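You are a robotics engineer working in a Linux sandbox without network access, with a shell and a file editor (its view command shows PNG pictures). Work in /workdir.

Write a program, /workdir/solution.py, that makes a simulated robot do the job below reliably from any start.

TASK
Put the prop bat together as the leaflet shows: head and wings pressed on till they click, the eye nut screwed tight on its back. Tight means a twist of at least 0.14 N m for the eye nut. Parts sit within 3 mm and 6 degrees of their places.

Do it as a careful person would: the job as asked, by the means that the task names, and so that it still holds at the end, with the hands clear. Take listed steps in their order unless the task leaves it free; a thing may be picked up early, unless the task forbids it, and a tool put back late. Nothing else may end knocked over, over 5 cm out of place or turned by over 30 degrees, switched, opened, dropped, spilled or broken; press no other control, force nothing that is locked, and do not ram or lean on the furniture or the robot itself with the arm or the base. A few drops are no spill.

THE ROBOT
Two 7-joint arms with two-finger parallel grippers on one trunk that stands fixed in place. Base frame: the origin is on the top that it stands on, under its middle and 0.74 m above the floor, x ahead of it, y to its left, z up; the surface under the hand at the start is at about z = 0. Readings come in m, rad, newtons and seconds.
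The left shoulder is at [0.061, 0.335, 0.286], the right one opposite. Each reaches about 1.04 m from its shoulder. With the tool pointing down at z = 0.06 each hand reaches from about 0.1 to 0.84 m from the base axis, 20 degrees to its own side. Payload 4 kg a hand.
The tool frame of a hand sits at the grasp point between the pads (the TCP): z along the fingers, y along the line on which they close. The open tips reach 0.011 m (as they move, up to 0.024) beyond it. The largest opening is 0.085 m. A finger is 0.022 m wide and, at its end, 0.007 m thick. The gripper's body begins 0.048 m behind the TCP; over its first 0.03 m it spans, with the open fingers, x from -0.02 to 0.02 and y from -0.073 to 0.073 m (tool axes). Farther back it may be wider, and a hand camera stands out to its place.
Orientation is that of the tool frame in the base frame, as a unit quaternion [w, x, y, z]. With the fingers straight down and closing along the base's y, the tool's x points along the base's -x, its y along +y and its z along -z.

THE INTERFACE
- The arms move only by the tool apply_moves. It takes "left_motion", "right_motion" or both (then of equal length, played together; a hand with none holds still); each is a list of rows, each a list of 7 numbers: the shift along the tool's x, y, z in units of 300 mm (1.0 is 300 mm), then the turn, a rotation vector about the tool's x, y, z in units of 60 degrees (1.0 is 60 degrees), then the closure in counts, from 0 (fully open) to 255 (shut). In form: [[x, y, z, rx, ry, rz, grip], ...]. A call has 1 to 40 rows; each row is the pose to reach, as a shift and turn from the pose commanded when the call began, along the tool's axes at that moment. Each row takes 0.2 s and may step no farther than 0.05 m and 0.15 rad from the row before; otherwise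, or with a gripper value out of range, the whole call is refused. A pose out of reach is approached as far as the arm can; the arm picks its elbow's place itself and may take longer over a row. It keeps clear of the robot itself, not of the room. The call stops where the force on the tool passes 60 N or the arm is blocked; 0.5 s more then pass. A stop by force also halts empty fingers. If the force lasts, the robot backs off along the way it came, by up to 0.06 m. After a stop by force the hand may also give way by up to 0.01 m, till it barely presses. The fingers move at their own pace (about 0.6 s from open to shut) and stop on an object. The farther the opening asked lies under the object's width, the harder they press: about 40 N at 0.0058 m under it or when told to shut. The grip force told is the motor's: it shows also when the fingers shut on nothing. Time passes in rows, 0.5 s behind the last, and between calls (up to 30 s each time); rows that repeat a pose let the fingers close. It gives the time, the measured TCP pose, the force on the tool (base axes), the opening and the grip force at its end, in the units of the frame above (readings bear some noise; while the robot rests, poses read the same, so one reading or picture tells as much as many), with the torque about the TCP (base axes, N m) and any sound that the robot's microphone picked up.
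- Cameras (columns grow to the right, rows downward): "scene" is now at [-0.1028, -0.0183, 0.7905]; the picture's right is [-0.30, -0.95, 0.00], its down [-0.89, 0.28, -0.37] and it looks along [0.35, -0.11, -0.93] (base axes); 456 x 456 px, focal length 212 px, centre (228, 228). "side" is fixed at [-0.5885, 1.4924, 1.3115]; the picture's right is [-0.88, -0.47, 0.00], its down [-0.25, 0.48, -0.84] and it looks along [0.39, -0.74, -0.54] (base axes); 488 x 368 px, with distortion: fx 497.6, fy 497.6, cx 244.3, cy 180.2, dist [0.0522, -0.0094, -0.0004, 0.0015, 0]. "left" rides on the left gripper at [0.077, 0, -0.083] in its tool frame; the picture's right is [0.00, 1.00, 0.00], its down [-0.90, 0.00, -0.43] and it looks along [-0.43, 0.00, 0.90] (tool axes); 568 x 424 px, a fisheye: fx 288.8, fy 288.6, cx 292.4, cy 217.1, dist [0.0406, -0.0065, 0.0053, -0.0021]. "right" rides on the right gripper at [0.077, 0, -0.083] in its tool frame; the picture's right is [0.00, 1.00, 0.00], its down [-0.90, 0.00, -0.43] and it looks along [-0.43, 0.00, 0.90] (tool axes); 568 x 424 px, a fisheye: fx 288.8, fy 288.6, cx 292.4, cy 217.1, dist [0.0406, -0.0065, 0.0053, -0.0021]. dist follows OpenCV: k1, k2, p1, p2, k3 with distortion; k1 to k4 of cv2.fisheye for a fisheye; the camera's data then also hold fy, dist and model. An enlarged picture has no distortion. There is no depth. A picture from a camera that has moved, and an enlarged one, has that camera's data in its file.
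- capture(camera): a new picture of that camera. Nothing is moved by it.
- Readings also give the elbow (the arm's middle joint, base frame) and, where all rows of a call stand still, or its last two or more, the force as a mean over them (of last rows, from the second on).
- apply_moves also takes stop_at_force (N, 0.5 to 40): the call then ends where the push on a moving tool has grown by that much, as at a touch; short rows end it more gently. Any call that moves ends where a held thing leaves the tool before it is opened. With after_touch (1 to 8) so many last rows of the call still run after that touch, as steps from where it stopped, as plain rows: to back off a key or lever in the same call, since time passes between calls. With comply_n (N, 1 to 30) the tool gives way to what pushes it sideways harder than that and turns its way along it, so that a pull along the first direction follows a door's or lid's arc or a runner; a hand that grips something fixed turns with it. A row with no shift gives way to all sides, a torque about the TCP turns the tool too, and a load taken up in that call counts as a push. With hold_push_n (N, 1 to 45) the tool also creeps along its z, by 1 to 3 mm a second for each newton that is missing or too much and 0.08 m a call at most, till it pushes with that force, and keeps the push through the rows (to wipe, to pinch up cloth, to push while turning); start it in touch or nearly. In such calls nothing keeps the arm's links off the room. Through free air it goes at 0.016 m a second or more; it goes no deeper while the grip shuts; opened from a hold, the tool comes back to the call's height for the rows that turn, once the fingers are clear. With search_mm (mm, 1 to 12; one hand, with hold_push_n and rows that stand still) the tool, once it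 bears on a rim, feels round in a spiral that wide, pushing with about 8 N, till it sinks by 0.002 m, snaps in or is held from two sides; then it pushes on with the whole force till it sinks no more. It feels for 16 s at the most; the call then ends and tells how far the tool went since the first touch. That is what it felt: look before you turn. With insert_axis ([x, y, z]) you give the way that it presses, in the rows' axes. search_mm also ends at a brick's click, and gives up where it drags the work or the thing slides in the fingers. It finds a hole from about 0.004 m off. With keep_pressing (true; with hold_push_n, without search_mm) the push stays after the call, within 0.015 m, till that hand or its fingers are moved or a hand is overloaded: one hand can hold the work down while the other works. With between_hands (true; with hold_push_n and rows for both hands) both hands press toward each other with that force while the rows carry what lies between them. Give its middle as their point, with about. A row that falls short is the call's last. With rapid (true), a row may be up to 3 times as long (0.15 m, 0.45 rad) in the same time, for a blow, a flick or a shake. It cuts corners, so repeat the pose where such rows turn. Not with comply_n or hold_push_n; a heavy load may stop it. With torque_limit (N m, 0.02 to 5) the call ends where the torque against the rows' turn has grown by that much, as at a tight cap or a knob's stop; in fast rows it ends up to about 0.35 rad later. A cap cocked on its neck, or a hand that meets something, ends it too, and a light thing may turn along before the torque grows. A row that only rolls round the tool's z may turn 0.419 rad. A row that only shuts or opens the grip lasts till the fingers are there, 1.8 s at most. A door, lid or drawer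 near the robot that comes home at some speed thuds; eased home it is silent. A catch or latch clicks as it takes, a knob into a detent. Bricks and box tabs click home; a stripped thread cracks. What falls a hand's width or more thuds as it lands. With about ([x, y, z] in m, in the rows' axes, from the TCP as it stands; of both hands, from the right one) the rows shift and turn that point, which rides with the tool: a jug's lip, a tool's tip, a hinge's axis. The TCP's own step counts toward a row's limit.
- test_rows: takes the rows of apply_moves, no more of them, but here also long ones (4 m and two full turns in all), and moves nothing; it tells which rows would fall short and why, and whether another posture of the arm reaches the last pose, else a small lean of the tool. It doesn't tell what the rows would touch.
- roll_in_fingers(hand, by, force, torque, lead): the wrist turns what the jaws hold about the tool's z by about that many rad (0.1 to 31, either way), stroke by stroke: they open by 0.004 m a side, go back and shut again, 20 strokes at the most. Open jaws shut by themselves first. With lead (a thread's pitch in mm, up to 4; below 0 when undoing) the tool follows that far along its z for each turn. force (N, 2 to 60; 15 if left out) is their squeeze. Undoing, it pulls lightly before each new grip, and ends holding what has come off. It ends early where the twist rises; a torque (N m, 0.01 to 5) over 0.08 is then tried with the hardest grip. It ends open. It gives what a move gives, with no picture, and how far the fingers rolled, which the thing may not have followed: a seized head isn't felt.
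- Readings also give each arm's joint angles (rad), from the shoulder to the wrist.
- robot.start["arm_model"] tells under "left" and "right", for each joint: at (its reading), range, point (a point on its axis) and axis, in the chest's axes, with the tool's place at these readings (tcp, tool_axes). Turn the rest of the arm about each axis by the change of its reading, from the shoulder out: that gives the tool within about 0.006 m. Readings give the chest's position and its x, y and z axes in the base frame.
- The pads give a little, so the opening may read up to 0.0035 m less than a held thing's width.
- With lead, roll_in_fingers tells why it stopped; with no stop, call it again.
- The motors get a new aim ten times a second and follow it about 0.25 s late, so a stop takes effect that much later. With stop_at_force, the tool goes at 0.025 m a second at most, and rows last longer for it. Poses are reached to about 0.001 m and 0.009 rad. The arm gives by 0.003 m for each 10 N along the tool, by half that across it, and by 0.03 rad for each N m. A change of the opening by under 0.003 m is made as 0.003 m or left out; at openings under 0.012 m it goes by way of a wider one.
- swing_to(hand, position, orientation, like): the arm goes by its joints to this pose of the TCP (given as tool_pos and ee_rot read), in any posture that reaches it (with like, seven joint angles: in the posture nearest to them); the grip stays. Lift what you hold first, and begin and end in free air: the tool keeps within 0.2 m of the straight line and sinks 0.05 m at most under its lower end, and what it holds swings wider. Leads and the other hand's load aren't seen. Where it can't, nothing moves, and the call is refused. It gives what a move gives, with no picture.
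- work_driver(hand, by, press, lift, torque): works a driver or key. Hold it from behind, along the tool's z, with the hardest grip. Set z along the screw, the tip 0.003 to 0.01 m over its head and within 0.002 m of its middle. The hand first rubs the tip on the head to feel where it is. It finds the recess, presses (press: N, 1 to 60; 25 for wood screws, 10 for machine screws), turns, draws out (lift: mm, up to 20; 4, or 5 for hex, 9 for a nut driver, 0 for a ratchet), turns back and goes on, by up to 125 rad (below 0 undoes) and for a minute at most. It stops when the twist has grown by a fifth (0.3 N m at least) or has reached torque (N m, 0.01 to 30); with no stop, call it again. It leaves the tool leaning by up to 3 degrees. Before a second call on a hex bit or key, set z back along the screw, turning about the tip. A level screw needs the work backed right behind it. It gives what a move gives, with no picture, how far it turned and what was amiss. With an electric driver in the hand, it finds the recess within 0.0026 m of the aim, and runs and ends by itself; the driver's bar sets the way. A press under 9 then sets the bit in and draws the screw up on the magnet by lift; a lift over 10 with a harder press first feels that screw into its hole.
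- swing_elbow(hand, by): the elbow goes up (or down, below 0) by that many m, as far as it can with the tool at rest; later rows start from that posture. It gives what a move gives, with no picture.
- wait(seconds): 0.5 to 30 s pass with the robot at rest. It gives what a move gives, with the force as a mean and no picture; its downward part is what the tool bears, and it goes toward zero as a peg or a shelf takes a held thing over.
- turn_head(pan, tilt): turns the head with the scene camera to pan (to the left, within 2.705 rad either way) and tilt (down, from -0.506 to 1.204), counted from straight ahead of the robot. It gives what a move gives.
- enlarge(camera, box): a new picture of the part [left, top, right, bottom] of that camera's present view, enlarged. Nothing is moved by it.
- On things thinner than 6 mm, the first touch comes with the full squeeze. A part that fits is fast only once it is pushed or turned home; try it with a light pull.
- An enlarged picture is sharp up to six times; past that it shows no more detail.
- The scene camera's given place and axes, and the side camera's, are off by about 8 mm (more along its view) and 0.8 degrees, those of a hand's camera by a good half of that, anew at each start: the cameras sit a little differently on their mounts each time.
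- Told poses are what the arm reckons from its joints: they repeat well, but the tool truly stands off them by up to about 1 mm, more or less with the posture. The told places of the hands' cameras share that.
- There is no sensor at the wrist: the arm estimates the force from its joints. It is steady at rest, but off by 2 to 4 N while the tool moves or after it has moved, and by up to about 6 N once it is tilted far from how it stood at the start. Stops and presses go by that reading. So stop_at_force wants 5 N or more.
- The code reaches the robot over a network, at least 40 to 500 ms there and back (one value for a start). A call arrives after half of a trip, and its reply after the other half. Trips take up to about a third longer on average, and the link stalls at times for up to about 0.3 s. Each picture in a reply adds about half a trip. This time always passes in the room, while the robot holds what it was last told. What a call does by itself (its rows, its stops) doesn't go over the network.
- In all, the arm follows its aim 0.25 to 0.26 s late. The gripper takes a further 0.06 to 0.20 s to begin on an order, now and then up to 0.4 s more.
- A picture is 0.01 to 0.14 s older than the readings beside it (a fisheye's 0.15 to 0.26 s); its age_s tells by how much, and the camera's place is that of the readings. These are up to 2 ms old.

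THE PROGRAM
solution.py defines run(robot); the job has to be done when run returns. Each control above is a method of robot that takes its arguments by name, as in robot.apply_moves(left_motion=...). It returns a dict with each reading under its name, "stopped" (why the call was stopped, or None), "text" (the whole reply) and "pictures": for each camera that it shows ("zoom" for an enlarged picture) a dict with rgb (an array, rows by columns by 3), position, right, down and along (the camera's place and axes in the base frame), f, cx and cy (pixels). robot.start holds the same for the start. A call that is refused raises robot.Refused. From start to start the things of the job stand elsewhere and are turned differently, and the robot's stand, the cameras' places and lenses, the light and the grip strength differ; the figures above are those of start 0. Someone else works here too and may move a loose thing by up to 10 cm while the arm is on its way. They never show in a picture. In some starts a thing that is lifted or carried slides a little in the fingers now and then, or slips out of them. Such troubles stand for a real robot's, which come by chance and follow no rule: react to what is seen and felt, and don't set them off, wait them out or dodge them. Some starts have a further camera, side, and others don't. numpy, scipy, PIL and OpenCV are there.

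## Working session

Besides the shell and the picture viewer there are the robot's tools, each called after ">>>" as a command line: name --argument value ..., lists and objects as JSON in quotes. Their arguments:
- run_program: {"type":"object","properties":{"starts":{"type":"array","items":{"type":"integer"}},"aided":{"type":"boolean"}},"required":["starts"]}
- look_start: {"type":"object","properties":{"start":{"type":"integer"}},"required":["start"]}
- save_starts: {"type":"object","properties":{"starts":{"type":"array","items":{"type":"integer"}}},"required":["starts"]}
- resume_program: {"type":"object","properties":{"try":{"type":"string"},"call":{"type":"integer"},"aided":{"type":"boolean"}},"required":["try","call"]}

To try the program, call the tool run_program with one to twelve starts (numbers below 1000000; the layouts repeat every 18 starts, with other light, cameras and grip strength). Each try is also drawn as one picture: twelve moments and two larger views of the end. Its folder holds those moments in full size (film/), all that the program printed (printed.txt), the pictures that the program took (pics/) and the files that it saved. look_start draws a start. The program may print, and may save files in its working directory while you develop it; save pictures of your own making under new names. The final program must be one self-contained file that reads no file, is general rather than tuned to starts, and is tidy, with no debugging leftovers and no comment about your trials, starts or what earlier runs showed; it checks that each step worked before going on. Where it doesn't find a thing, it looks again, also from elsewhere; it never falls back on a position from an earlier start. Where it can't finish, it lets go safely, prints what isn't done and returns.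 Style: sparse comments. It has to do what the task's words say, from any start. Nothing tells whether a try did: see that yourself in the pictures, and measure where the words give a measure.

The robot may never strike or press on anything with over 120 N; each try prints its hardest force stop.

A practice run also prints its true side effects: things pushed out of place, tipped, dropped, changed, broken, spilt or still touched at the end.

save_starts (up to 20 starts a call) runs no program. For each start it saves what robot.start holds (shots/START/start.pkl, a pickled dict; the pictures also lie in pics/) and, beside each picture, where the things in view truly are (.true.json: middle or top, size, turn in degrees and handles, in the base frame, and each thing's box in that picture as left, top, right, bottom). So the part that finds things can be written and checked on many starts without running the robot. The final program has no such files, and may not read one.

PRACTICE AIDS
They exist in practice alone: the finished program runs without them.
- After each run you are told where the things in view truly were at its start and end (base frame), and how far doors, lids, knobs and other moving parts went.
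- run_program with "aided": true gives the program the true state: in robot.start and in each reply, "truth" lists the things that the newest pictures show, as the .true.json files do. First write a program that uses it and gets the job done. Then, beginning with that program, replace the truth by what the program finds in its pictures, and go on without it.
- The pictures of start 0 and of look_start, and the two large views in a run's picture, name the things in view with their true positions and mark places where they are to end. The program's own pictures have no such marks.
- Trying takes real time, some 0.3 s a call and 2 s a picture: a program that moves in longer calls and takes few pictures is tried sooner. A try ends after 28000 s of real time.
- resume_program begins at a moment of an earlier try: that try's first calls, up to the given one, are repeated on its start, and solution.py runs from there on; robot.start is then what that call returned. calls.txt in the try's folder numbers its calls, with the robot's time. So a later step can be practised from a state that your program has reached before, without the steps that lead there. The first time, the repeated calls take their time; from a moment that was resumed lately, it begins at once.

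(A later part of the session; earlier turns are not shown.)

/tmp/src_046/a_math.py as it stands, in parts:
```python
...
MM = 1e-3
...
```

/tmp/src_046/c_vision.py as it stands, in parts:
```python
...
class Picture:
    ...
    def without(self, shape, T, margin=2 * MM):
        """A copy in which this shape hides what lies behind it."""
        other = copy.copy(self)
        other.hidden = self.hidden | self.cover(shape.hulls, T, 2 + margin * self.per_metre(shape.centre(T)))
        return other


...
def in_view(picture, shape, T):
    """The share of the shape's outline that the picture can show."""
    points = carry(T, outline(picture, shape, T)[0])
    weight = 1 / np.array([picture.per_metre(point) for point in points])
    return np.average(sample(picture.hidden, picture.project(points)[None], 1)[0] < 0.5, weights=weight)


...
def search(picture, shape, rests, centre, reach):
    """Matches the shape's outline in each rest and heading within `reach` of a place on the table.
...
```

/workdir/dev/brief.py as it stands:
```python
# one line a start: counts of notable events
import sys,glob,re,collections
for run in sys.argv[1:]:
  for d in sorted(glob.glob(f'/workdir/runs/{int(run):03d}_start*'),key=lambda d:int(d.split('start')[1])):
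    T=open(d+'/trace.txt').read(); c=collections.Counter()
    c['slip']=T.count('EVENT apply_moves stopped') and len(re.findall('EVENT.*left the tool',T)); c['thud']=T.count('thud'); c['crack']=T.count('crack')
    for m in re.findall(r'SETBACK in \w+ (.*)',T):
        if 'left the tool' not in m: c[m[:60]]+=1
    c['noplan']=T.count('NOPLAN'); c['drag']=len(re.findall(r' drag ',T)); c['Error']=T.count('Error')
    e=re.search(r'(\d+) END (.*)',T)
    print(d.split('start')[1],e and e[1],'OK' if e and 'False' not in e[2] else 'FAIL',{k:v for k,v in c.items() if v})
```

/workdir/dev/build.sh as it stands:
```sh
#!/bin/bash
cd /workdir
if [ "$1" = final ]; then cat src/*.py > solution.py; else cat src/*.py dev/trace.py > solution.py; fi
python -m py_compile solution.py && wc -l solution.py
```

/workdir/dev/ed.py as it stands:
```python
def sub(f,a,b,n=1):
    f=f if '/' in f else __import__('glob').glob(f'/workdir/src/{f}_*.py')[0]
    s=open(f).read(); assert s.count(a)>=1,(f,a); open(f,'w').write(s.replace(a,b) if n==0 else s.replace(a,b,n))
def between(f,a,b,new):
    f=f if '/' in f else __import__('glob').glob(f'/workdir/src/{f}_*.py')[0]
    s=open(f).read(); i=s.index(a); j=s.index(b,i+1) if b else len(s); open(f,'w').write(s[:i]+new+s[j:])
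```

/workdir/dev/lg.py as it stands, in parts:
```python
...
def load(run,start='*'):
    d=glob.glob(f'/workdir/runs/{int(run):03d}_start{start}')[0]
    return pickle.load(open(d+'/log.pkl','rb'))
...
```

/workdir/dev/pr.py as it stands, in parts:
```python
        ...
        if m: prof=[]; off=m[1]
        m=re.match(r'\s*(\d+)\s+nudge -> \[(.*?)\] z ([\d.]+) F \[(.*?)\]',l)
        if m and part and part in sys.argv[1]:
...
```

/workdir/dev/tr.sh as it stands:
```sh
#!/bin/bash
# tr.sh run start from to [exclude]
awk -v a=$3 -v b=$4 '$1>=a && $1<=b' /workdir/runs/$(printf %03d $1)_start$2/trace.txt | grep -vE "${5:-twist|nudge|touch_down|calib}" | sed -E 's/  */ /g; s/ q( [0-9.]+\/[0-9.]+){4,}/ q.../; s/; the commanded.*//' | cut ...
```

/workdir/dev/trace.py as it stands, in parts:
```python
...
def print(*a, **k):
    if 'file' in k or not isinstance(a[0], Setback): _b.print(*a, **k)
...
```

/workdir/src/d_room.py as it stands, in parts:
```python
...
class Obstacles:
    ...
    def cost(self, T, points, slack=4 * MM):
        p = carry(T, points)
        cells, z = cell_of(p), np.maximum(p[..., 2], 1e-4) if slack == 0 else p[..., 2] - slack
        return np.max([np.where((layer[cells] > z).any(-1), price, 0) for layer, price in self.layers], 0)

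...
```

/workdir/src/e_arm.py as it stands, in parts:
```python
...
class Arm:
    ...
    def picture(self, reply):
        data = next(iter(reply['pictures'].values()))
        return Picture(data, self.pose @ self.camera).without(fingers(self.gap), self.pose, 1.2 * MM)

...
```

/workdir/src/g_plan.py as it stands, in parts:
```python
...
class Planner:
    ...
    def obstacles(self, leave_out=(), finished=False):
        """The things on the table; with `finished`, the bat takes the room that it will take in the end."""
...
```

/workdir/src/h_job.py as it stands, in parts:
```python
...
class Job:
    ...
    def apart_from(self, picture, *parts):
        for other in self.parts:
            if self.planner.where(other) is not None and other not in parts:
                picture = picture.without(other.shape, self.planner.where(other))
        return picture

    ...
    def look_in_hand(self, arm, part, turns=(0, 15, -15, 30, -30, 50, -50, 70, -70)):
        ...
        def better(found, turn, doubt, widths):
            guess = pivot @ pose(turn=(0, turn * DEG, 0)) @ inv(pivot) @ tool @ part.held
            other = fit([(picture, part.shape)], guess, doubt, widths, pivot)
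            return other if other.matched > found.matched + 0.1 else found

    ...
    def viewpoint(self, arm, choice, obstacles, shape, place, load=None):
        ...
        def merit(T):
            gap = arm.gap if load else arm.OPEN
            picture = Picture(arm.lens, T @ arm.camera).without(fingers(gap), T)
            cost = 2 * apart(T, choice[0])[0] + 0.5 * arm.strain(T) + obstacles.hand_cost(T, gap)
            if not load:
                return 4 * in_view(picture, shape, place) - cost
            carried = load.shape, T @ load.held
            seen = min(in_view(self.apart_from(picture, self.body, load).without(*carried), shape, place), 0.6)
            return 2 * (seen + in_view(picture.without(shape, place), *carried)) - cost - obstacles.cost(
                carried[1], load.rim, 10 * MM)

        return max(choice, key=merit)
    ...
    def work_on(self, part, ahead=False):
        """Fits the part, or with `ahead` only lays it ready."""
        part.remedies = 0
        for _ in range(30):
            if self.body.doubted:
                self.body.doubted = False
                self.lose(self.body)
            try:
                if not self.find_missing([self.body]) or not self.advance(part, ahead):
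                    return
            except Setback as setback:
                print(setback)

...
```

```bash
cd /workdir; sed -i "s/(\\\\d+) END/(\\\\d+) +END/" dev/brief.py; grep -E "step|SETBACK|TEST|examine" runs/049_start301/trace.txt | awk '$1>100 && $1<400' | sed -E 's/ +/ /g; s/ q [0-9./ ]+/ /' | cut -c1-330 | uniq -f1 | head -60
```

```text
 115 step eye nut left g21 > [ 390. -300. 9.9] y-12 t102
 123 examine -> eye nut 0.79 [ 176.9 -285.5 8.6] y-132 t102 pic 25 err [ 0.4 -0.2 -1.3] yaw -0.2 tilt 102.1/102
 146 SETBACK in take the eye nut was not gripped well
 146 step eye nut left g21 > [ 390. -300. 9.9] y-12 t102
 154 examine -> eye nut 0.80 [ 163.7 -270.6 8.7] y-133 t102 pic 26 err [ 0.3 -0. -1.2] yaw -0.2 tilt 102.0/102
 154 step eye nut left g21 > [190. 20. 9.9] y167 t102
 162 examine -> eye nut 0.85 [ 162.7 -271.5 7.4] y-134 t102 pic 27 err [-0.4 -0.8 -2.6] yaw -1.1 tilt 102.1/102
 186 SETBACK in take the eye nut was not gripped well
 186 step eye nut left g20 > [ 430. -300. 9.9] y-14 t102
 194 examine -> eye nut 0.67 [ 151.2 -260.6 9.4] y-138 t102 pic 28 err [ 0.8 -0.1 -0.5] yaw 0.4 tilt 102.1/102
 194 step eye nut left g3 > [ 430. -340. 0.] y60 t0
 200 TEST left hand would fall short: row 8, 9, 10 (row 8: the arm would meet the other arm; short by 0.063 m and 0.0 rad; no clear posture reaches the last pose from here; it does with the tool turned by [-0.14, 0.14, -0.175] rad about the base axes) [ 1.7 0.5 -0. 1.1 0. 1.6 0.8] [-1.7 0.5 0. 1.1 -0. 1.6 -0.8] [-1.7 0.7 0. 1.9 
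 201 TEST left hand would fall short: row 8, 9, 10 (row 8: the arm would meet the other arm; short by 0.057 m and 0.0 rad; no clear posture reaches the last pose from here; it does with the tool turned by [-0.14, 0.14, -0.175] rad about the base axes) [ 1.7 0.5 -0. 1.1 0. 1.6 0.8] [-1.7 0.5 0. 1.1 -0. 1.6 -0.8] [-1.7 0.7 0. 1.9 
 202 TEST left hand would fall short: row 8, 9, 10 (row 8: the arm would meet the other arm; short by 0.061 m and 0.0 rad; no clear posture reaches the last pose from here; it does with the tool turned by [-0.14, 0.14, -0.175] rad about the base axes) [ 1.7 0.5 -0. 1.1 0. 1.6 0.8] [-1.7 0.5 0. 1.1 -0. 1.6 -0.8] [-1.7 0.7 0. 1.9 
 203 TEST left hand would fall short: row 9, 10, 11 (row 9: the arm would meet the other arm; short by 0.057 m and 0.0 rad; no clear posture reaches the last pose from here; it does with the tool turned by [-0.14, 0.14, -0.175] rad about the base axes) [ 1.7 0.5 -0. 1.1 0. 1.6 0.8] [-1.7 0.5 0. 1.1 -0. 1.6 -0.8] [-1.7 0.7 0. 1.9
 204 TEST left hand would fall short: row 8, 9, 10 (row 8: the arm would meet the other arm; short by 0.061 m and 0.0 rad; no clear posture reaches the last pose from here; it does with the tool turned by [-0.14, 0.14, -0.175] rad about the base axes) [ 1.7 0.5 -0. 1.1 0. 1.6 0.8] [-1.7 0.5 0. 1.1 -0. 1.6 -0.8] [-1.7 0.7 0. 1.9 
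 205 TEST left hand would fall short: row 3, 4, 5, 6, 8, 9, 10 (row 3: the arm would meet the other arm; short by 0.04 m and 0.244 rad; no clear posture reaches the last pose from here; it does with the tool turned by [-0.14, 0.14, -0.175] rad about the base axes) [ 1.7 0.5 -0. 1.1 0. 1.6 0.8] [-1.7 0.5 0. 1.1 -0. 1.6 -0.8] [-1.
 207 TEST left hand would fall short: row 8, 9, 10 (row 8: the arm would meet the other arm; short by 0.063 m and 0.0 rad; no clear posture reaches the last pose from here; it does with the tool turned by [-0.14, 0.14, -0.175] rad about the base axes) [ 1.7 0.5 -0. 1.1 0. 1.6 0.8] [-1.7 0.5 0. 1.1 -0. 1.6 -0.8] [-1.7 0.7 0. 1.9 
 208 TEST left hand would fall short: row 8, 9, 10 (row 8: the arm would meet the other arm; short by 0.057 m and 0.0 rad; no clear posture reaches the last pose from here; it does with the tool turned by [-0.14, 0.14, -0.175] rad about the base axes) [ 1.7 0.5 -0. 1.1 0. 1.6 0.8] [-1.7 0.5 0. 1.1 -0. 1.6 -0.8] [-1.7 0.7 0. 1.9 
 209 TEST left hand would fall short: row 8, 9, 10 (row 8: the arm would meet the other arm; short by 0.061 m and 0.0 rad; no clear posture reaches the last pose from here; it does with the tool turned by [-0.14, 0.14, -0.175] rad about the base axes) [ 1.7 0.5 -0. 1.1 0. 1.6 0.8] [-1.7 0.5 0. 1.1 -0. 1.6 -0.8] [-1.7 0.7 0. 1.9 
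 210 TEST left hand would fall short: row 9, 10, 11 (row 9: the arm would meet the other arm; short by 0.057 m and 0.0 rad; no clear posture reaches the last pose from here; it does with the tool turned by [-0.14, 0.14, -0.175] rad about the base axes) [ 1.7 0.5 -0. 1.1 0. 1.6 0.8] [-1.7 0.5 0. 1.1 -0. 1.6 -0.8] [-1.7 0.7 0. 1.9
 211 TEST left hand would fall short: row 8, 9, 10 (row 8: the arm would meet the other arm; short by 0.061 m and 0.0 rad; no clear posture reaches the last pose from here; it does with the tool turned by [-0.14, 0.14, -0.175] rad about the base axes) [ 1.7 0.5 -0. 1.1 0. 1.6 0.8] [-1.7 0.5 0. 1.1 -0. 1.6 -0.8] [-1.7 0.7 0. 1.9 
 212 TEST left hand would fall short: row 3, 4, 5, 6, 8, 9, 10 (row 3: the arm would meet the other arm; short by 0.04 m and 0.244 rad; no clear posture reaches the last pose from here; it does with the tool turned by [-0.14, 0.14, -0.175] rad about the base axes) [ 1.7 0.5 -0. 1.1 0. 1.6 0.8] [-1.7 0.5 0. 1.1 -0. 1.6 -0.8] [-1.
 212 SETBACK in travel the left arm found no way
 212 step eye nut left g3 > [ 430. -340. 0.] y60 t0
 216 TEST left hand would fall short: row 8, 9, 10 (row 8: the arm would meet the other arm; short by 0.063 m and 0.0 rad; no clear posture reaches the last pose from here; it does with the tool turned by [-0.14, 0.14, -0.175] rad about the base axes) [ 1.7 0.5 -0. 1.1 0. 1.6 0.8] [-1.7 0.5 0. 1.1 -0. 1.6 -0.8] [-1.7 0.7 0. 1.9 
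 217 TEST left hand would fall short: row 8, 9, 10 (row 8: the arm would meet the other arm; short by 0.057 m and 0.0 rad; no clear posture reaches the last pose from here; it does with the tool turned by [-0.14, 0.14, -0.175] rad about the base axes) [ 1.7 0.5 -0. 1.1 0. 1.6 0.8] [-1.7 0.5 0. 1.1 -0. 1.6 -0.8] [-1.7 0.7 0. 1.9 
 218 TEST left hand would fall short: row 8, 9, 10 (row 8: the arm would meet the other arm; short by 0.061 m and 0.0 rad; no clear posture reaches the last pose from here; it does with the tool turned by [-0.14, 0.14, -0.175] rad about the base axes) [ 1.7 0.5 -0. 1.1 0. 1.6 0.8] [-1.7 0.5 0. 1.1 -0. 1.6 -0.8] [-1.7 0.7 0. 1.9 
 219 TEST left hand would fall short: row 9, 10, 11 (row 9: the arm would meet the other arm; short by 0.057 m and 0.0 rad; no clear posture reaches the last pose from here; it does with the tool turned by [-0.14, 0.14, -0.175] rad about the base axes) [ 1.7 0.5 -0. 1.1 0. 1.6 0.8] [-1.7 0.5 0. 1.1 -0. 1.6 -0.8] [-1.7 0.7 0. 1.9
 220 TEST left hand would fall short: row 8, 9, 10 (row 8: the arm would meet the other arm; short by 0.061 m and 0.0 rad; no clear posture reaches the last pose from here; it does with the tool turned by [-0.14, 0.14, -0.175] rad about the base axes) [ 1.7 0.5 -0. 1.1 0. 1.6 0.8] [-1.7 0.5 0. 1.1 -0. 1.6 -0.8] [-1.7 0.7 0. 1.9 
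 221 TEST left hand would fall short: row 3, 4, 5, 6, 8, 9, 10 (row 3: the arm would meet the other arm; short by 0.04 m and 0.244 rad; no clear posture reaches the last pose from here; it does with the tool turned by [-0.14, 0.14, -0.175] rad about the base axes) [ 1.7 0.5 -0. 1.1 0. 1.6 0.8] [-1.7 0.5 0. 1.1 -0. 1.6 -0.8] [-1.
 223 TEST left hand would fall short: row 8, 9, 10 (row 8: the arm would meet the other arm; short by 0.063 m and 0.0 rad; no clear posture reaches the last pose from here; it does with the tool turned by [-0.14, 0.14, -0.175] rad about the base axes) [ 1.7 0.5 -0. 1.1 0. 1.6 0.8] [-1.7 0.5 0. 1.1 -0. 1.6 -0.8] [-1.7 0.7 0. 1.9 
 224 TEST left hand would fall short: row 8, 9, 10 (row 8: the arm would meet the other arm; short by 0.057 m and 0.0 rad; no clear posture reaches the last pose from here; it does with the tool turned by [-0.14, 0.14, -0.175] rad about the base axes) [ 1.7 0.5 -0. 1.1 0. 1.6 0.8] [-1.7 0.5 0. 1.1 -0. 1.6 -0.8] [-1.7 0.7 0. 1.9 
 225 TEST left hand would fall short: row 8, 9, 10 (row 8: the arm would meet the other arm; short by 0.061 m and 0.0 rad; no clear posture reaches the last pose from here; it does with the tool turned by [-0.14, 0.14, -0.175] rad about the base axes) [ 1.7 0.5 -0. 1.1 0. 1.6 0.8] [-1.7 0.5 0. 1.1 -0. 1.6 -0.8] [-1.7 0.7 0. 1.9 
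 226 TEST left hand would fall short: row 9, 10, 11 (row 9: the arm would meet the other arm; short by 0.057 m and 0.0 rad; no clear posture reaches the last pose from here; it does with the tool turned by [-0.14, 0.14, -0.175] rad about the base axes) [ 1.7 0.5 -0. 1.1 0. 1.6 0.8] [-1.7 0.5 0. 1.1 -0. 1.6 -0.8] [-1.7 0.7 0. 1.9
 227 TEST left hand would fall short: row 8, 9, 10 (row 8: the arm would meet the other arm; short by 0.061 m and 0.0 rad; no clear posture reaches the last pose from here; it does with the tool turned by [-0.14, 0.14, -0.175] rad about the base axes) [ 1.7 0.5 -0. 1.1 0. 1.6 0.8] [-1.7 0.5 0. 1.1 -0. 1.6 -0.8] [-1.7 0.7 0. 1.9 
 228 TEST left hand would fall short: row 3, 4, 5, 6, 8, 9, 10 (row 3: the arm would meet the other arm; short by 0.04 m and 0.244 rad; no clear posture reaches the last pose from here; it does with the tool turned by [-0.14, 0.14, -0.175] rad about the base axes) [ 1.7 0.5 -0. 1.1 0. 1.6 0.8] [-1.7 0.5 0. 1.1 -0. 1.6 -0.8] [-1.
 228 SETBACK in travel the left arm found no way
 228 step eye nut left g2 > [ 270. -220. 9.9] y-108 t102
 232 TEST left hand would fall short: row 8, 9, 10 (row 8: the arm would meet the other arm; short by 0.053 m and 0.0 rad; no clear posture reaches the last pose from here; it does with the tool turned by [-0.227, -0.017, -0.122] rad about the base axes) [ 1.7 0.5 0. 1.1 -0. 1.6 -2.3] [-1.7 0.5 0. 1.1 -0. 1.6 2.3] [-1.7 0.7 0. 1
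 233 TEST left hand would fall short: row 8, 9, 10 (row 8: the arm would meet the other arm; short by 0.055 m and 0.0 rad; no clear posture reaches the last pose from here; it does with the tool turned by [-0.227, -0.017, -0.122] rad about the base axes) [ 1.7 0.5 0. 1.1 -0. 1.6 -2.3] [-1.7 0.5 0. 1.1 -0. 1.6 2.3] [-1.7 0.7 0. 1
 234 TEST left hand would fall short: row 8, 9, 10 (row 8: the arm would meet the other arm; short by 0.061 m and 0.0 rad; no clear posture reaches the last pose from here; it does with the tool turned by [-0.227, -0.017, -0.122] rad about the base axes) [ 1.7 0.5 0. 1.1 -0. 1.6 -2.3] [-1.7 0.5 0. 1.1 -0. 1.6 2.3] [-1.7 0.7 0. 1
 235 TEST left hand would fall short: row 9, 10, 11 (row 9: the arm would meet the other arm; short by 0.056 m and 0.0 rad; no clear posture reaches the last pose from here; it does with the tool turned by [-0.227, -0.017, -0.122] rad about the base axes) [ 1.7 0.5 0. 1.1 -0. 1.6 -2.3] [-1.7 0.5 0. 1.1 -0. 1.6 2.3] [-1.7 0.7 0. 
 236 TEST left hand would fall short: row 8, 9, 10 (row 8: the arm would meet the other arm; short by 0.061 m and 0.0 rad; no clear posture reaches the last pose from here; it does with the tool turned by [-0.227, -0.017, -0.122] rad about the base axes) [ 1.7 0.5 0. 1.1 -0. 1.6 -2.3] [-1.7 0.5 0. 1.1 -0. 1.6 2.3] [-1.7 0.7 0. 1
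 237 TEST left hand would fall short: row 3, 4, 5, 6, 8, 9, 10 (row 3: the arm would meet the other arm; short by 0.038 m and 0.244 rad; no clear posture reaches the last pose from here; it does with the tool turned by [-0.227, -0.017, -0.122] rad about the base axes) [ 1.7 0.5 0. 1.1 -0. 1.6 -2.3] [-1.7 0.5 0. 1.1 -0. 1.6 2.3] 
 239 TEST left hand would fall short: row 8, 9, 10 (row 8: the arm would meet the other arm; short by 0.053 m and 0.0 rad; no clear posture reaches the last pose from here; it does with the tool turned by [-0.227, -0.017, -0.122] rad about the base axes) [ 1.7 0.5 0. 1.1 -0. 1.6 -2.3] [-1.7 0.5 0. 1.1 -0. 1.6 2.3] [-1.7 0.7 0. 1
 240 TEST left hand would fall short: row 8, 9, 10 (row 8: the arm would meet the other arm; short by 0.055 m and 0.0 rad; no clear posture reaches the last pose from here; it does with the tool turned by [-0.227, -0.017, -0.122] rad about the base axes) [ 1.7 0.5 0. 1.1 -0. 1.6 -2.3] [-1.7 0.5 0. 1.1 -0. 1.6 2.3] [-1.7 0.7 0. 1
 241 TEST left hand would fall short: row 8, 9, 10 (row 8: the arm would meet the other arm; short by 0.061 m and 0.0 rad; no clear posture reaches the last pose from here; it does with the tool turned by [-0.227, -0.017, -0.122] rad about the base axes) [ 1.7 0.5 0. 1.1 -0. 1.6 -2.3] [-1.7 0.5 0. 1.1 -0. 1.6 2.3] [-1.7 0.7 0. 1
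 242 TEST left hand would fall short: row 9, 10, 11 (row 9: the arm would meet the other arm; short by 0.056 m and 0.0 rad; no clear posture reaches the last pose from here; it does with the tool turned by [-0.227, -0.017, -0.122] rad about the base axes) [ 1.7 0.5 0. 1.1 -0. 1.6 -2.3] [-1.7 0.5 0. 1.1 -0. 1.6 2.3] [-1.7 0.7 0. 
 243 TEST left hand would fall short: row 8, 9, 10 (row 8: the arm would meet the other arm; short by 0.061 m and 0.0 rad; no clear posture reaches the last pose from here; it does with the tool turned by [-0.227, -0.017, -0.122] rad about the base axes) [ 1.7 0.5 0. 1.1 -0. 1.6 -2.3] [-1.7 0.5 0. 1.1 -0. 1.6 2.3] [-1.7 0.7 0. 1
 244 TEST left hand would fall short: row 3, 4, 5, 6, 8, 9, 10 (row 3: the arm would meet the other arm; short by 0.038 m and 0.244 rad; no clear posture reaches the last pose from here; it does with the tool turned by [-0.227, -0.017, -0.122] rad about the base axes) [ 1.7 0.5 0. 1.1 -0. 1.6 -2.3] [-1.7 0.5 0. 1.1 -0. 1.6 2.3] 
 244 SETBACK in travel the left arm found no way
 244 step eye nut left g3 > [ 430. -340. 0.] y60 t0
 248 TEST left hand would fall short: row 8, 9, 10 (row 8: the arm would meet the other arm; short by 0.063 m and 0.0 rad; another posture of the arm reaches the last pose) [ 1.7 0.5 -0.1 1.1 0. 1.6 0.8] [-1.7 0.5 0. 1.1 -0. 1.6 -0.8] [-1.7 0.7 0. 1.9 -1.6 0.5 -0.8]
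 249 TEST left hand would fall short: row 8, 9, 10 (row 8: the arm would meet the other arm; short by 0.057 m and 0.0 rad; another posture of the arm reaches the last pose) [ 1.7 0.5 -0.1 1.1 0. 1.6 0.8] [-1.7 0.5 0. 1.1 -0. 1.6 -0.8] [-1.7 0.7 0. 1.9 -1.6 0.5 -0.8]
 250 TEST left hand would fall short: row 8, 9, 10 (row 8: the arm would meet the other arm; short by 0.061 m and 0.0 rad; another posture of the arm reaches the last pose) [ 1.7 0.5 -0.1 1.1 0. 1.6 0.8] [-1.7 0.5 0. 1.1 -0. 1.6 -0.8] [-1.7 0.7 0. 1.9 -1.6 0.5 -0.8]
 251 TEST left hand would fall short: row 9, 10, 11 (row 9: the arm would meet the other arm; short by 0.057 m and 0.0 rad; another posture of the arm reaches the last pose) [ 1.7 0.5 -0.1 1.1 0. 1.6 0.8] [-1.7 0.5 0. 1.1 -0. 1.6 -0.8] [-1.7 0.7 0. 1.9 -1.6 0.5 -0.8]
 252 TEST left hand would fall short: row 8, 9, 10 (row 8: the arm would meet the other arm; short by 0.061 m and 0.0 rad; another posture of the arm reaches the last pose) [ 1.7 0.5 -0.1 1.1 0. 1.6 0.8] [-1.7 0.5 0. 1.1 -0. 1.6 -0.8] [-1.7 0.7 0. 1.9 -1.6 0.5 -0.8]
 253 TEST left hand would fall short: row 3, 4, 5, 6, 8, 9, 10 (row 3: the arm would meet the other arm; short by 0.04 m and 0.244 rad; another posture of the arm reaches the last pose) [ 1.7 0.5 -0.1 1.1 0. 1.6 0.8] [-1.7 0.5 0. 1.1 -0. 1.6 -0.8] [-1.7 0.7 0. 1.9 -1.6 0.5 -0.8]
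 255 TEST left hand would fall short: row 8, 9, 10 (row 8: the arm would meet the other arm; short by 0.063 m and 0.0 rad; another posture of the arm reaches the last pose) [ 1.7 0.5 -0.1 1.1 0. 1.6 0.8] [-1.7 0.5 0. 1.1 -0. 1.6 -0.8] [-1.7 0.7 0. 1.9 -1.6 0.5 -0.8]
```

```bash
cd /workdir; sed -E 's/ +/ /g' runs/049_start301/moves.txt | awk '$1>=120 && $1<=146' | cut -c1-140; dev/tr.sh 49 301 245 420 'twist|nudge|touch_down|calib|TEST|in_hand' | cut -c1-140 | head -30
```

```text
120 apply l 1 p [ 249.9 -131.9 360.1] F [ 0.2 -0.5 -1.1] T [ 0.6 0.9 -0.4] gap 84.8 q [ 1.2 0.5 0. 1.1 -0. 1.6 -1.5]
122 apply l 9 p [ 167.3 -271.3 86.6] F [ 0.5 -1.6 -1.7] T [ 2. 2.1 -1.3] gap 84.8 q [ 1.1 0.8 -0.1 1.5 -0.6 0.7 -1.6]
124 apply l 1 p [ 167.2 -271.3 86.8] F [ 0.4 -1.5 -1.8] T [ 1.8 2. -1.2] gap 49.5 q [ 1.1 0.8 -0.1 1.5 -0.6 0.7 -1.6]
125 apply l 1 p [ 167.2 -271.3 86.8] F [ 0.4 -1.7 -1.7] T [ 2. 1.9 -1.3] gap 49.5 q [ 1.1 0.8 -0.1 1.5 -0.6 0.7 -1.6]
127 apply l 2 p [ 166. -270.4 65.2] F [-0.1 -0.5 -1.8] T [-0.4 0.6 -0.3] gap 49.5 q [ 1.1 0.9 -0.2 1.5 -0.6 0.6 -1.6]
128 apply l 5 p [ 167. -271.4 31. ] F [ 0.9 -2.1 0.4] T [3.7 1.5 0. ] gap 49.5 q [ 1.1 0.9 -0.2 1.5 -0.6 0.6 -1.5]
129 apply l 2 p [ 165.9 -270.1 30.9] F [ 1. -1.3 0.2] T [ 3.7 2.3 -0.6] gap 49.5 q [ 1.1 0.9 -0.2 1.5 -0.6 0.6 -1.5]
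130 apply l 2 p [ 167.2 -271.5 30.3] F [ 0.5 -1.4 -1.2] T [ 1.4 1.6 -1.2] gap 49.5 q [ 1.1 0.9 -0.2 1.5 -0.6 0.6 -1.5]
131 apply l 2 p [ 166.2 -270.4 30.4] F [ 1.4 -1.3 -1.3] T [ 1.2 3. -0.7] gap 49.5 q [ 1.1 0.9 -0.2 1.5 -0.6 0.6 -1.5]
132 apply l 2 p [ 166.2 -270.4 30.4] F [ 1.6 -1.3 -1.3] T [ 1.2 3.3 -0.8] gap 49.5 q [ 1.1 0.9 -0.2 1.5 -0.6 0.6 -1.5]
133 apply l 2 p [ 166.6 -270.3 26.5] F [ 2.7 -2.6 -0.7] T [ 3.8 4.7 -1.7] gap 49.5 q [ 1.1 0.9 -0.2 1.5 -0.6 0.6 -1.5]
134 apply l 3 p [ 166.5 -270.4 26.6] F [ 2.4 -2.5 -0.6] T [ 3.6 4.4 -1.6] gap 49.5 q [ 1.1 0.9 -0.2 1.5 -0.6 0.6 -1.5]
135 apply l 3 p [ 166.7 -270.3 25.3] F [ 1.1 -2.3 -1. ] T [ 2.7 1.6 -0.6] gap 49.5 q [ 1.1 0.9 -0.2 1.5 -0.6 0.6 -1.5]
136 apply l 3 p [ 166.7 -270.4 24.1] F [ 1.8 -2.3 -1.2] T [ 2.6 3.1 -1.9] gap 49.5 q [ 1.1 0.9 -0.2 1.5 -0.6 0.6 -1.5]
137 apply l 3 p [ 166.3 -270.2 23.3] F [ 1.5 -1.8 0. ] T [ 2.3 1.9 -1.7] gap 49.5 q [ 1.1 0.9 -0.2 1.5 -0.6 0.6 -1.5]
138 apply l 3 p [ 166.5 -270.4 23. ] F [ 0.7 -2.5 1.2] T [ 2.6 1.2 -1.5] gap 49.5 q [ 1.1 0.9 -0.2 1.5 -0.6 0.6 -1.5]
139 apply l 3 p [ 166.5 -270.4 22.9] F [ 0.4 -1.5 3.7] T [ 2.9 1.2 -1.4] gap 49.5 q [ 1.1 0.9 -0.2 1.5 -0.6 0.6 -1.5]
140 apply l 3 p [ 166.5 -270.3 23. ] F [ 0.4 -2.4 0.2] T [ 2.5 1.2 -1.4] gap 49.5 q [ 1.1 0.9 -0.2 1.5 -0.6 0.6 -1.5]
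141 apply l 2 p [ 166.7 -270.4 24. ] F [ 0.3 -2. 0. ] T [ 3.3 0.9 -1.6] gap 49.5 q [ 1.1 0.9 -0.2 1.5 -0.6 0.6 -1.5]
142 apply l 1 p [ 167.4 -273.2 29.8] F [ 1.2 -2.1 1.5] T [ 1. 3.4 -2. ] gap 15.2 q [ 1.1 0.9 -0.2 1.5 -0.6 0.6 -1.5]
143 apply l 1 p [ 167.4 -273.1 29.8] F [ 1.4 -2. 1.3] T [ 1. 3.7 -2.1] gap 15.2 q [ 1.1 0.9 -0.2 1.5 -0.6 0.6 -1.5]
144 apply l 1 p [ 166.5 -272. 27.6] F [ 1.4 -1.8 -0.6] T [ 3.1 2.7 -0.3] gap 50.0 q [ 1.1 0.9 -0.2 1.5 -0.6 0.6 -1.5]
145 apply l 1 p [ 166.5 -272. 27.7] F [ 1.4 -1.6 -0.6] T [ 2.9 2.6 -0.2] gap 50.0 q [ 1.1 0.9 -0.2 1.5 -0.6 0.6 -1.5]
146 apply l 4 p [ 166.8 -272. 78.2] F [ 1.8 -1.8 -1.2] T [ 2.2 3.4 -1.5] gap 50.0 q [ 1.1 0.8 -0.1 1.5 -0.6 0.7 -1.6]
 254 EVENT swing_elbow None ['left hand out of reach, approached as far as the arm can: row 1'] [84.8, 85.3]
 260 SETBACK in travel the left arm found no way
 260 step eye nut left g2 > [ 270. -220. 9.9] y-108 t102
 270 EVENT swing_elbow None ['left hand out of reach, approached as far as the arm can: row 1'] [84.8, 85.3]
 276 SETBACK in travel the left arm found no way
 276 step eye nut left g20 > [ 430. -300. 9.9] y-18 t102
 282 examine -> eye nut 0.81 [ 151.4 -260.4 8.7] y-137 t102 pic 29 q... err [ 0.9 -0.1 -1.2] yaw 1.2 tilt 102.1/102
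 299 take -> z 24.7 F [ 0.9 -1.5 -1.7] gap 36.7 g 36 off [ 0.7 0. -0.7] [ 0.2 -0. -0.2] q3 -0.2
 303 EVENT apply_moves stopped in row 17 (left hand): the held thing left the tool
 303 SETBACK in follow stopped in row 17 (left hand): the held thing left the tool
 307 scan ((0, -0.2), (1,))
 314 examine -> body 0.99 [ 377.2 -145.9 0.7] y-117 t0 pic 31 q 0.99/1.00 err [-0. -0.5 0.7] yaw -0.2 tilt 0.0/0
 315 examine -> eye nut 0.65 [ 422.1 -299.2 10. ] y-6 t102 pic 32 q... err [-0.7 -0.4 0.1] yaw 0.2 tilt 102.0/102
 315 step eye nut right g1 > [ 590. -300. 0.] y180 t0
 322 examine -> eye nut 0.88 [ 422. -299.4 9.5] y-6 t102 pic 33 q 0.88/1.00 err [-0.8 -0.6 -0.4] yaw 0.3 tilt 102.1/102
 341 take -> z 24.6 F [-0.3 3.2 0.5] gap 28.8 g 36 off [-0.6 0. -0. ] [-0.3 0.1 -0.1] q3 -0.1
 351 step head left g0 seat 0
 360 examine -> head 1.00 [389.1 179.9 0.2] y-0 t1 pic 35 q 1.00/1.00 err [ 0.6 -0. -0.2] yaw -0.5 tilt 0.6/0
 372 take -> z 37.5 F [ 1.4 -0.1 -0.7] gap 37.2 g 36 off [-0.2 0. -0.1] [ 0.1 -0.1 -0.2] q3 -0.0
 382 line_up -> pic 37 q 0.98/1.00 0.98/1.00 body err [-0. -0.5 0.1] yaw -0.1 tilt 0.2/0 off [ 0.1 0. 13.4] home z 89.9 z 103.3 F [-0.5 -0.7
 383 slip_on -> off [0.6 0.5 6.3]
 384 on_peg head askew 0.9 felt [0.7 0.6 6.7]
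 392 EVENT apply_moves None ['heard: snap'] [37.2, 42.5]
 396 step left wing left g0 seat 0
 404 examine -> left wing 0.97 [ 189.7 -141.2 0.1] y120 t0 pic 39 q 0.97/1.00 err [-0.3 0.6 -0.2] yaw -1.3 tilt 0.1/0
 416 take -> z 29.5 F [ 1.2 -1.4 -0.8] gap 16.0 g 36 off [ 1.2 0. -0.3] [ 0.1 -0. 0.6] q3 -0.0
```

```bash
cd /workdir; for s in 304 306 308; do echo "## $s"; n=$(grep "did not catch" runs/049_start$s/trace.txt | awk '{print $1}'); dev/tr.sh 49 $s $((n-32)) $n 'calib|TEST|touch_down' | sed -E 's/nudge -> //; s/ gap.* g [0-9]+$//' | cut -c1-200 | awk '/^ *[0-9]+ \[/{printf "%s; ", $0; next} {print "\n" $0}' | sed -E 's/\[-?0\. -?0\. /[/g' | cut -c1-420 | grep .; done
```

```text
## 304
 382 take -> z 35.6 F [0.4 0.7 0.1] gap 6.0 g 38 off [-0.9 0. 0.3] [ 0.2 0. -0.2] q3 -0.0
 387 in_hand -> pic 46 q 1.00/0.12 1.00/0.12 moved [-0.5 -0. -0.9] [-0. -2.8 0. ] err [0.6 1.2 2. ] yaw 0.7 tilt 3.3/0 gap 6.0
 394 line_up -> pic 47 q 0.94/0.99 0.99/0.64 body err [-1.7 0. -0.2] yaw 0.5 tilt 0.3/0 off [ 0.1 -0.5 12.6] home z 111.5 z 124.1 F [-0.8 0.7 0.1]
 397 [-1.] z 121.2 F [-0.1 3.8 9.4];  398 [1.] z 121.2 F [0.3 1.5 6.1];  399 [-3.] z 121.1 F [ 0. 4.8 14.3]; 
 401 twist -> 90 along 0.3 sum 0.25 pic 48 q 0.98/0.44 z 121.3 F [ 1.3 0.3 11.8] gap 6.0 g 38 Tz -0.24 bat -141.0 [190. 0. 42.] eye 130.0 [197. 7. 102.]
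 402 [3.] z 121.4 F [ 1.6 -1.1 4.2];  403 [1.2] z 121.4 F [ 2.5 -1.4 2.8];  404 [1.2] z 121.4 F [ 2.7 -1.7 0.5];  405 [1.2] z 121.9 F [ 1.9 0.3 -0.7];  406 [1.2] z 123.8 F [-0.6 -0.8 -0.7];  407 [1.2] z 124.5 F [-1.2 -0.4 -0.6]; 
 407 held_fast -> False
 408 SETBACK in screw_on the thread of the eye nut did not catch
## 306
 385 take -> z 34.9 F [ 0. -1.3 1.1] gap 6.0 g 32 off [ 0.9 0. -0.4] [-0.3 0.3 -0.1] q3 -0.0
 389 in_hand -> pic 51 q... moved [ 0.7 -0. 0.8] [-0. 14.7 0. ] err [ 0. 0.4 -1.1] yaw 0.4 tilt 15.0/1 gap 6.0
 396 line_up -> pic 52 q 0.91/0.62 0.99/0.59 body err [-0.8 0.9 -0.1] yaw 0.4 tilt 0.3/0 off [ 0.6 0.2 13.2] home z 112.1 z 125.3 F [1.4 0.7 1. ]
 399 [-1.] z 119.1 F [ 2.1 0. -1.1];  400 [-1.] z 118.6 F [ 3.2 -0.2 2.1];  401 [-1.] z 118.6 F [2.7 0.6 5.3];  402 [1.3] z 118.6 F [2.9 0.2 1.1];  403 [-3.] z 118.5 F [2.7 0.8 6.7]; 
 405 twist -> 90 along 0.3 sum 0.25 pic 53 q 0.87/0.95 z 117.6 F [1.3 0.4 2.5] gap 6.0 g 32 Tz 0.05 bat -110.0 [338. 9. 42.] eye -95.0 [342. 18. 102.]
 406 [3.] z 117.9 F [-0.3 1. -0.7];  407 [1.2] z 119.0 F [ 0.2 -1.4 -0.8];  408 [1.2] z 120.3 F [ 0.4 -0.5 -0.8];  409 [1.2] z 121.4 F [-0.4 -0.9 -1.1];  410 [1.2] z 123.4 F [ 1. -0.3 -1.3];  411 [1.2] z 124.2 F [ 0.5 -0.9 -0.1]; 
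 411 held_fast -> False
 412 SETBACK in screw_on the thread of the eye nut did not catch
## 308
 761 take -> z 35.2 F [-0.3 0.4 2. ] gap 5.9 g 33 off [0.1 0. 0.2] [-0.3 -0.1 -0.4] q3 -0.0
 765 in_hand -> pic 83 q... moved [-0.4 0. 0.3] [ 0.6 15.7 -0.3] err [-1. 0.2 -2.3] yaw -179.3 tilt 15.7/1 gap 5.9
 770 line_up -> pic 84 q 0.92/0.88 0.98/0.50 body err [ 0.4 0.8 -0.1] yaw 0.0 tilt 0.3/0 off [ 0.2 0.2 12.9] home z 111.8 z 124.7 F [ 1.8 -0.4 1.8]
 773 [-1.] z 117.3 F [ 1.2 -0.9 0.9];  774 [-1.] z 116.2 F [-0.6 -0.1 0.7];  775 [-1.] z 115.9 F [-0.1 0.2 0.6];  776 [-1.] z 115.8 F [-0.1 0.4 3. ];  777 [-1.] z 116.9 F [-0.1 1.5 8.2];  778 [3.4] z 116.8 F [ 2. -0.2 -0.5];  779 [-3.] z 115.6 F [1.3 0.2 2.4]; 
 781 twist -> 90 along -0.3 sum 0.25 pic 85 q 0.87/0.43 z 116.9 F [2.9 1.6 6.4] gap 5.9 g 33 Tz 0.09 bat -40.0 [ 110. -101. 42.] eye 94.0 [104. -97. 104.]
 782 [3.] z 116.9 F [2. 0.9 0.7];  783 [1.2] z 117.8 F [ 1.5 1.5 -1.2];  784 [1.2] z 118.7 F [ 0.9 -0.5 -1.4];  785 [1.2] z 120.5 F [ 1.4 1.4 -1.9];  786 [1.2] z 121.4 F [ 0.9 1. -1.3];  787 [1.2] z 122.3 F [ 0.6 1.9 -0.7]; 
 787 held_fast -> False
 788 SETBACK in screw_on the thread of the eye nut did not catch
```

```bash
cd /workdir/dev; cat fv.py; grep -A0 "in_hand.*pic 51" ../runs/049_start306/trace.txt | cut -c1-250;  grep "in_hand.*pic 83" ../runs/049_start308/trace.txt | cut -c1-250; cat ih.py | head -30
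```

```text
# usage: fv.py run start fitidx... | 'pic:a,b'
import sys,pickle,zlib
from ns import *
def loadfits(run,start='*'):
    d=glob.glob(f'/workdir/runs/{int(run):03d}_start{start}')[0]
    return pickle.load(open(d+'/fits.pkl','rb'))
def getpic(D,f):
    rgb=cv2.imdecode(D['rgb'][f['pic']],1)
    p=Picture(dict(f['lens'],rgb=rgb),f['camera'])
    p.hidden=np.unpackbits(np.frombuffer(zlib.decompress(f['hidden']),np.uint8))[:rgb.shape[0]*rgb.shape[1]].reshape(rgb.shape[:2])>0
    return p
def show(D,f):
    p=getpic(D,f); im=p.data['rgb'].copy()
    edge=p.hidden^ndimage.binary_erosion(p.hidden); im[edge]=(0,120,255)
    for u in f['uv'].astype(float):
        x,y=np.round(u).astype(int)
        if 0<=y<im.shape[0] and 0<=x<im.shape[1]: im[y:y+2,x:x+2]=(255,0,0) if p.hidden[y,x] else (0,255,0)
    return im
if __name__=='__main__':
    D=loadfits(sys.argv[1],sys.argv[2]); pics=[int(a) for a in sys.argv[3].split(',')]
    fs=[]
    for n in pics:
        c=[f for f in D['fits'] if f['pic']==n]
        fs+= c if len(sys.argv)>4 else [max(c,key=lambda f:f['result'][1])]
    sheet([show(D,f) for f in fs],min(3,len(fs)),size=440,tags=[f"p{f['pic']} {f['result'][1]:.2f}/{f['result'][2]:.2f}" for f in fs])
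 389     in_hand -> pic 51 q 0.00/0.00 0.00/0.00 0.00/0.00 1.00/0.04 moved [ 0.7 -0.   0.8] [-0.  14.7  0. ] err [ 0.   0.4 -1.1] yaw 0.4 tilt 15.0/1 gap 6.0
 765     in_hand -> pic 83 q 0.00/0.00 0.00/0.00 0.00/0.00 1.00/0.04 moved [-0.4  0.   0.3] [ 0.6 15.7 -0.3] err [-1.   0.2 -2.3] yaw -179.3 tilt 15.7/1 gap 5.9
from fv import *
import sys,re
parts=make_parts(); by={len(p.shape.points):p for p in parts}
for run in sys.argv[2:]:
  for d in sorted(glob.glob(f'/workdir/runs/{int(run):03d}_start*'),key=lambda d:int(d.split('start')[1])):
    try: D=pickle.load(open(d+'/fits.pkl','rb'))
    except Exception: continue
    for f in D['fits']:
        p=by.get(f['points'])
        if p is None or 'pivot' not in f['kw'] or f['args'] or p.name not in sys.argv[1] or len(f['doubt'])!=6 or f['kw']['pivot'][2,2]>0: continue
        if 'wing' in p.name:
            p=max(parts[2:4],key=lambda q:-np.abs(outline(getpic(D,f),q.shape,f['result'][0])[1].mean(0)-f['uv'].astype(float).mean(0)).sum())
        pic=getpic(D,f); pv=f['kw']['pivot']
        def ch(T):
            M=inv(pv)@T@inv(f['guess'])@pv; return f"{np.round(M[:3,3]/MM,1)} {np.round(turn_of(M)/DEG)}"
        a=fit([(pic,p.shape)],f['guess'],p.play,pivot=pv); b=fit([(pic,p.shape)],f['guess'],p.play,(1.5,1,1,0.6,0.6),pivot=pv)
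        t=f['truth'].get({'head':'bat head','eye nut':'eye nut','left wing':'left bat wing','right wing':'right bat wing','body':'bat body'}[p.name])
        tl=lambda T:np.arccos(T[2,2].clip(-1,1))/DEG
        s,r=apart(a.pose,b.pose)
        if s>0.7*MM or r>2*DEG or apart(a.pose,f['guess'])[0]>2*MM:
            print(d.split('/')[-1].replace('_start',':'),f['pic'],p.name[:6],f'wide {a.matched:.2f}/{a.seen:.2f}',ch(a.pose),f'| narrow {b.matched:.2f}/{b.seen:.2f}',ch(b.pose),f"| tilt {tl(a.pose):.0f} {tl(b.pose):.0f} true {t and t['tilt']}")
```

```bash
cd /workdir/dev; python fv.py 49 306 51 && cp /tmp/a.png /tmp/a1.png; python fv.py 49 308 83 && cp /tmp/a.png /tmp/a2.png; python fv.py 49 304 46; python - <<'EOF'
import cv2,numpy as np
cv2.imwrite('/tmp/a.png',np.hstack([cv2.imread(f) for f in ('/tmp/a1.png','/tmp/a2.png','/tmp/a.png')]))
import glob,re
for part in ('eye nut','head','wing'):
  out=[]
  for d in sorted(glob.glob('/workdir/runs/04[2689]_start*')):
    L=open(d+'/trace.txt').read().split('\n'); cur=None
    for i,l in enumerate(L):
        if ' step ' in l: cur=l
        if 'line_up ->' in l and part in cur:
            m=[x for x in L[max(0,i-4):i] if 'in_hand' in x][-1]
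            q=re.findall(r'([\d.]+)/([\d.]+) ',m.split('moved')[0]); out.append(float(q[0][1]))
  print(part,np.sort(out))
EOF
```

```text
eye nut [0.   0.   0.04 0.05 0.07 0.07 0.07 0.08 0.11 0.12 0.13 0.15 0.15 0.16
 0.16 0.16 0.17 0.17 0.17 0.17 0.17 0.17 0.17 0.17 0.18 0.18 0.18 0.18
 0.18 0.19 0.19 0.19 0.19 0.2  0.2  0.2  0.21 0.22]
head [0.22 0.22 0.64 0.73 0.74 0.75 0.75 0.76 0.76 0.77 0.77 0.78 0.78 0.78
 0.78 0.78 0.78 0.79 0.79 0.79 0.79 0.79 0.79 0.79 0.79 0.79 0.79 0.79
 0.79 0.79 0.79 0.79 0.79 0.79 0.8  0.8  0.8  0.8  0.8  0.81 0.81]
wing [0.13 0.17 0.17 0.19 0.19 0.2  0.21 0.22 0.23 0.25 0.26 0.36 0.37 0.37
 0.38 0.39 0.4  0.41 0.47 0.47 0.47 0.49 0.49 0.53 0.54 0.55 0.59 0.59
 0.61 0.62 0.62 0.63 0.63 0.64 0.64 0.64 0.65 0.65 0.66 0.66 0.66 0.66
 0.66 0.66 0.66 0.68 0.68 0.68 0.69 0.69 0.69 0.7  0.7  0.71 0.71 0.71
 0.72 0.72 0.72 0.72 0.72 0.73 0.74 0.74 0.74 0.75 0.76 0.77 0.77 0.78
 0.79 0.8 ]
```

View /tmp/a.png

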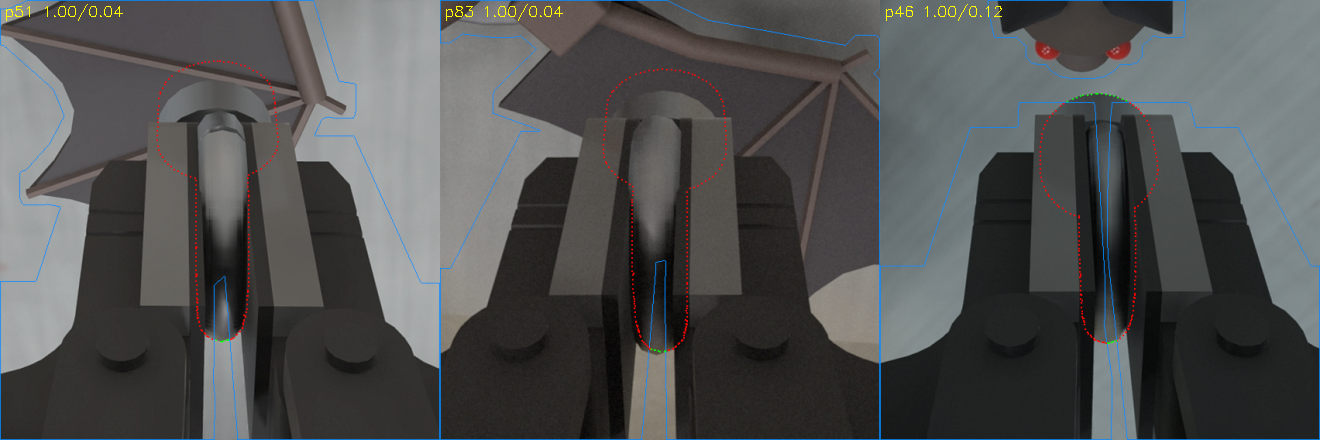

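```bash
cd /workdir/dev; python - <<'EOF'
from ed import *
sub('h',"""            return 2 * (seen + in_view(picture.without(shape, place), *carried)) - cost - obstacles.cost(
                carried[1], load.rim, 10 * MM)
""","""            clear = in_view(self.apart_from(picture, load), *carried) / (in_view(picture, *carried) + 0.01)
            return 2 * seen + 1.5 * clear - cost - obstacles.cost(carried[1], load.rim, 10 * MM)
""")
sub('h',"return other if other.matched > found.matched + 0.1 else found","return other if other.matched > found.matched + 0.1 and other.seen > 0.06 else found")
EOF
cd ..; dev/build.sh; dev/tr.sh 49 308 100 1000 'twist|nudge|touch_down|calib|TEST|in_hand|examine|scan|take ->|on_peg|line_up|slip_on|EVENT' | cut -c1-110 | head -70
```

```text
1834 solution.py
 102 step head left g7 > [ 230. -180. 0.] y-30 t0
 131 step left wing right g4 > [ 270. -260. 0.] y-150 t0
 160 step eye nut right g5 > [ 350. -220. 9.9] y176 t102
 200 step eye nut left g1 > [ 310. -180. 0.] y-30 t0
 238 step head left g0 seat 0
 278 step left wing left g0 seat 0
 324 step right wing left g0 seat 0
 370 step eye nut left g11 seat 3
 393 SETBACK in follow stopped in row 6 (left hand): the held thing left the tool
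 406 step eye nut right g3 > [ 270. -180. 0.] y180 t0
 446 step eye nut left g11 seat 3
 475 SETBACK in follow stopped in row 19 (left hand): the held thing left the tool
 488 step eye nut left g6 > [ 270. -260. 9.9] y168 t102
 523 step eye nut left g1 > [ 270. -260. 0.] y-30 t0
 551 SETBACK in follow stopped in row 9 (left hand): the held thing left the tool
 563 step eye nut left g7 > [ 230. -260. 9.9] y127 t102
 592 SETBACK in follow stopped in row 19 (left hand): the held thing left the tool
 605 step eye nut left g20 > [ 350. -300. 9.9] y-120 t102
 641 step eye nut left g1 > [ 270. -260. 0.] y-30 t0
 679 step eye nut left g10 seat 11
 702 SETBACK in follow stopped in row 5 (left hand): the held thing left the tool
 713 step eye nut left g10 seat 11
 732 SETBACK in follow stopped in row 3 (left hand): the held thing left the tool
 743 step eye nut left g11 seat 3
 787 held_fast -> False
 788 SETBACK in screw_on the thread of the eye nut did not catch
 801 step eye nut left g10 seat 11
 824 SETBACK in follow stopped in row 5 (left hand): the held thing left the tool
 836 step eye nut right g10 seat 0
 858 SETBACK in follow stopped in row 6 (right hand): the held thing left the tool
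 870 step eye nut left g6 > [ 310. -220. 9.9] y157 t102
 910 step eye nut left g3 > [350. -20. 0.] y150 t0
 947 step eye nut right g11 seat 10
 971 SETBACK in follow stopped in row 1 (right hand): the held thing left the tool
 989 step eye nut right g10 seat 0
```

```bash
cd /workdir/dev; python - <<'EOF'
from ed import *
sub('h',"        for _ in range(30):\n            if self.body.doubted","        for _ in range(60):\n            if self.body.doubted")
import glob,re,numpy as np,collections
n=collections.Counter(); runs=0; steps=collections.Counter()
for d in sorted(glob.glob('/workdir/runs/0[34]*_start*')):
    try: L=open(d+'/trace.txt').read().split('\n'); M={l.split()[0]:l for l in open(d+'/moves.txt')}
    except Exception: continue
    if int(d.split('/')[-1][:3])<37: continue
    runs+=1; body=None
    for i,l in enumerate(L):
        m=re.search(r'(?:examine -> body \S+|step body.*>) \[\s*(\S+)\s+(\S+)',l)
        if m: body=np.array([float(m[1]),float(m[2])])
        if ' step ' in l: cur=l
        if 'EVENT' in l and 'left the tool' in l:
            p=np.array([float(x) for x in re.search(r'p \[(.*?)\]',M[l.split()[0]])[1].split()])
            name=re.search(r'step (.*?) (left|right) g',cur)[1]; n[name.split()[-1]]+=1
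            dist=np.linalg.norm(p[:2]-body) if body is not None else 999
            if name!='body' and dist<130:
                nxt=[x for x in L[i:] if 'examine -> '+name in x][:1]
                e=nxt and re.search(r'\[\s*(\S+)\s+(\S+)\s+(\S+?)\s*\] y\S+ (t\d+)',nxt[0])
                print(d.split('/')[-1],name,'seat' in cur,'at',round(dist),'z',round(p[2]),'found',e and (round(np.linalg.norm(np.array([float(e[1]),float(e[2])])-body)),e[3],e[4]))
print(runs,n)
EOF
```

```text
037_start42 head True at 61 z 127 found (97, '11.2', 't77')
038_start46 head True at 5 z 162 found (105, '12.4', 't91')
038_start51 head True at 122 z 118 found (163, '17.8', 't90')
042_start60 head True at 105 z 134 found (198, '17.4', 't89')
042_start60 left wing True at 101 z 152 found (75, '0.1', 't0')
048_start216 eye nut True at 114 z 135 found (131, '10.', 't102')
048_start219 head True at 85 z 148 found (125, '8.3', 't71')
049_start305 eye nut False at 124 z 48 found (130, '9.8', 't102')
049_start306 left wing False at 102 z 91 found (85, '0.1', 't0')
049_start308 eye nut True at 124 z 64 found (133, '0.1', 't0')
049_start309 right wing True at 116 z 109 found (120, '0.5', 't0')
049_start311 eye nut True at 125 z 122 found (163, '9.9', 't102')
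54 Counter({'nut': 36, 'wing': 21, 'head': 18, 'body': 1})
```

```bash
cd /workdir; dev/build.sh
```

```text
1834 solution.py
```

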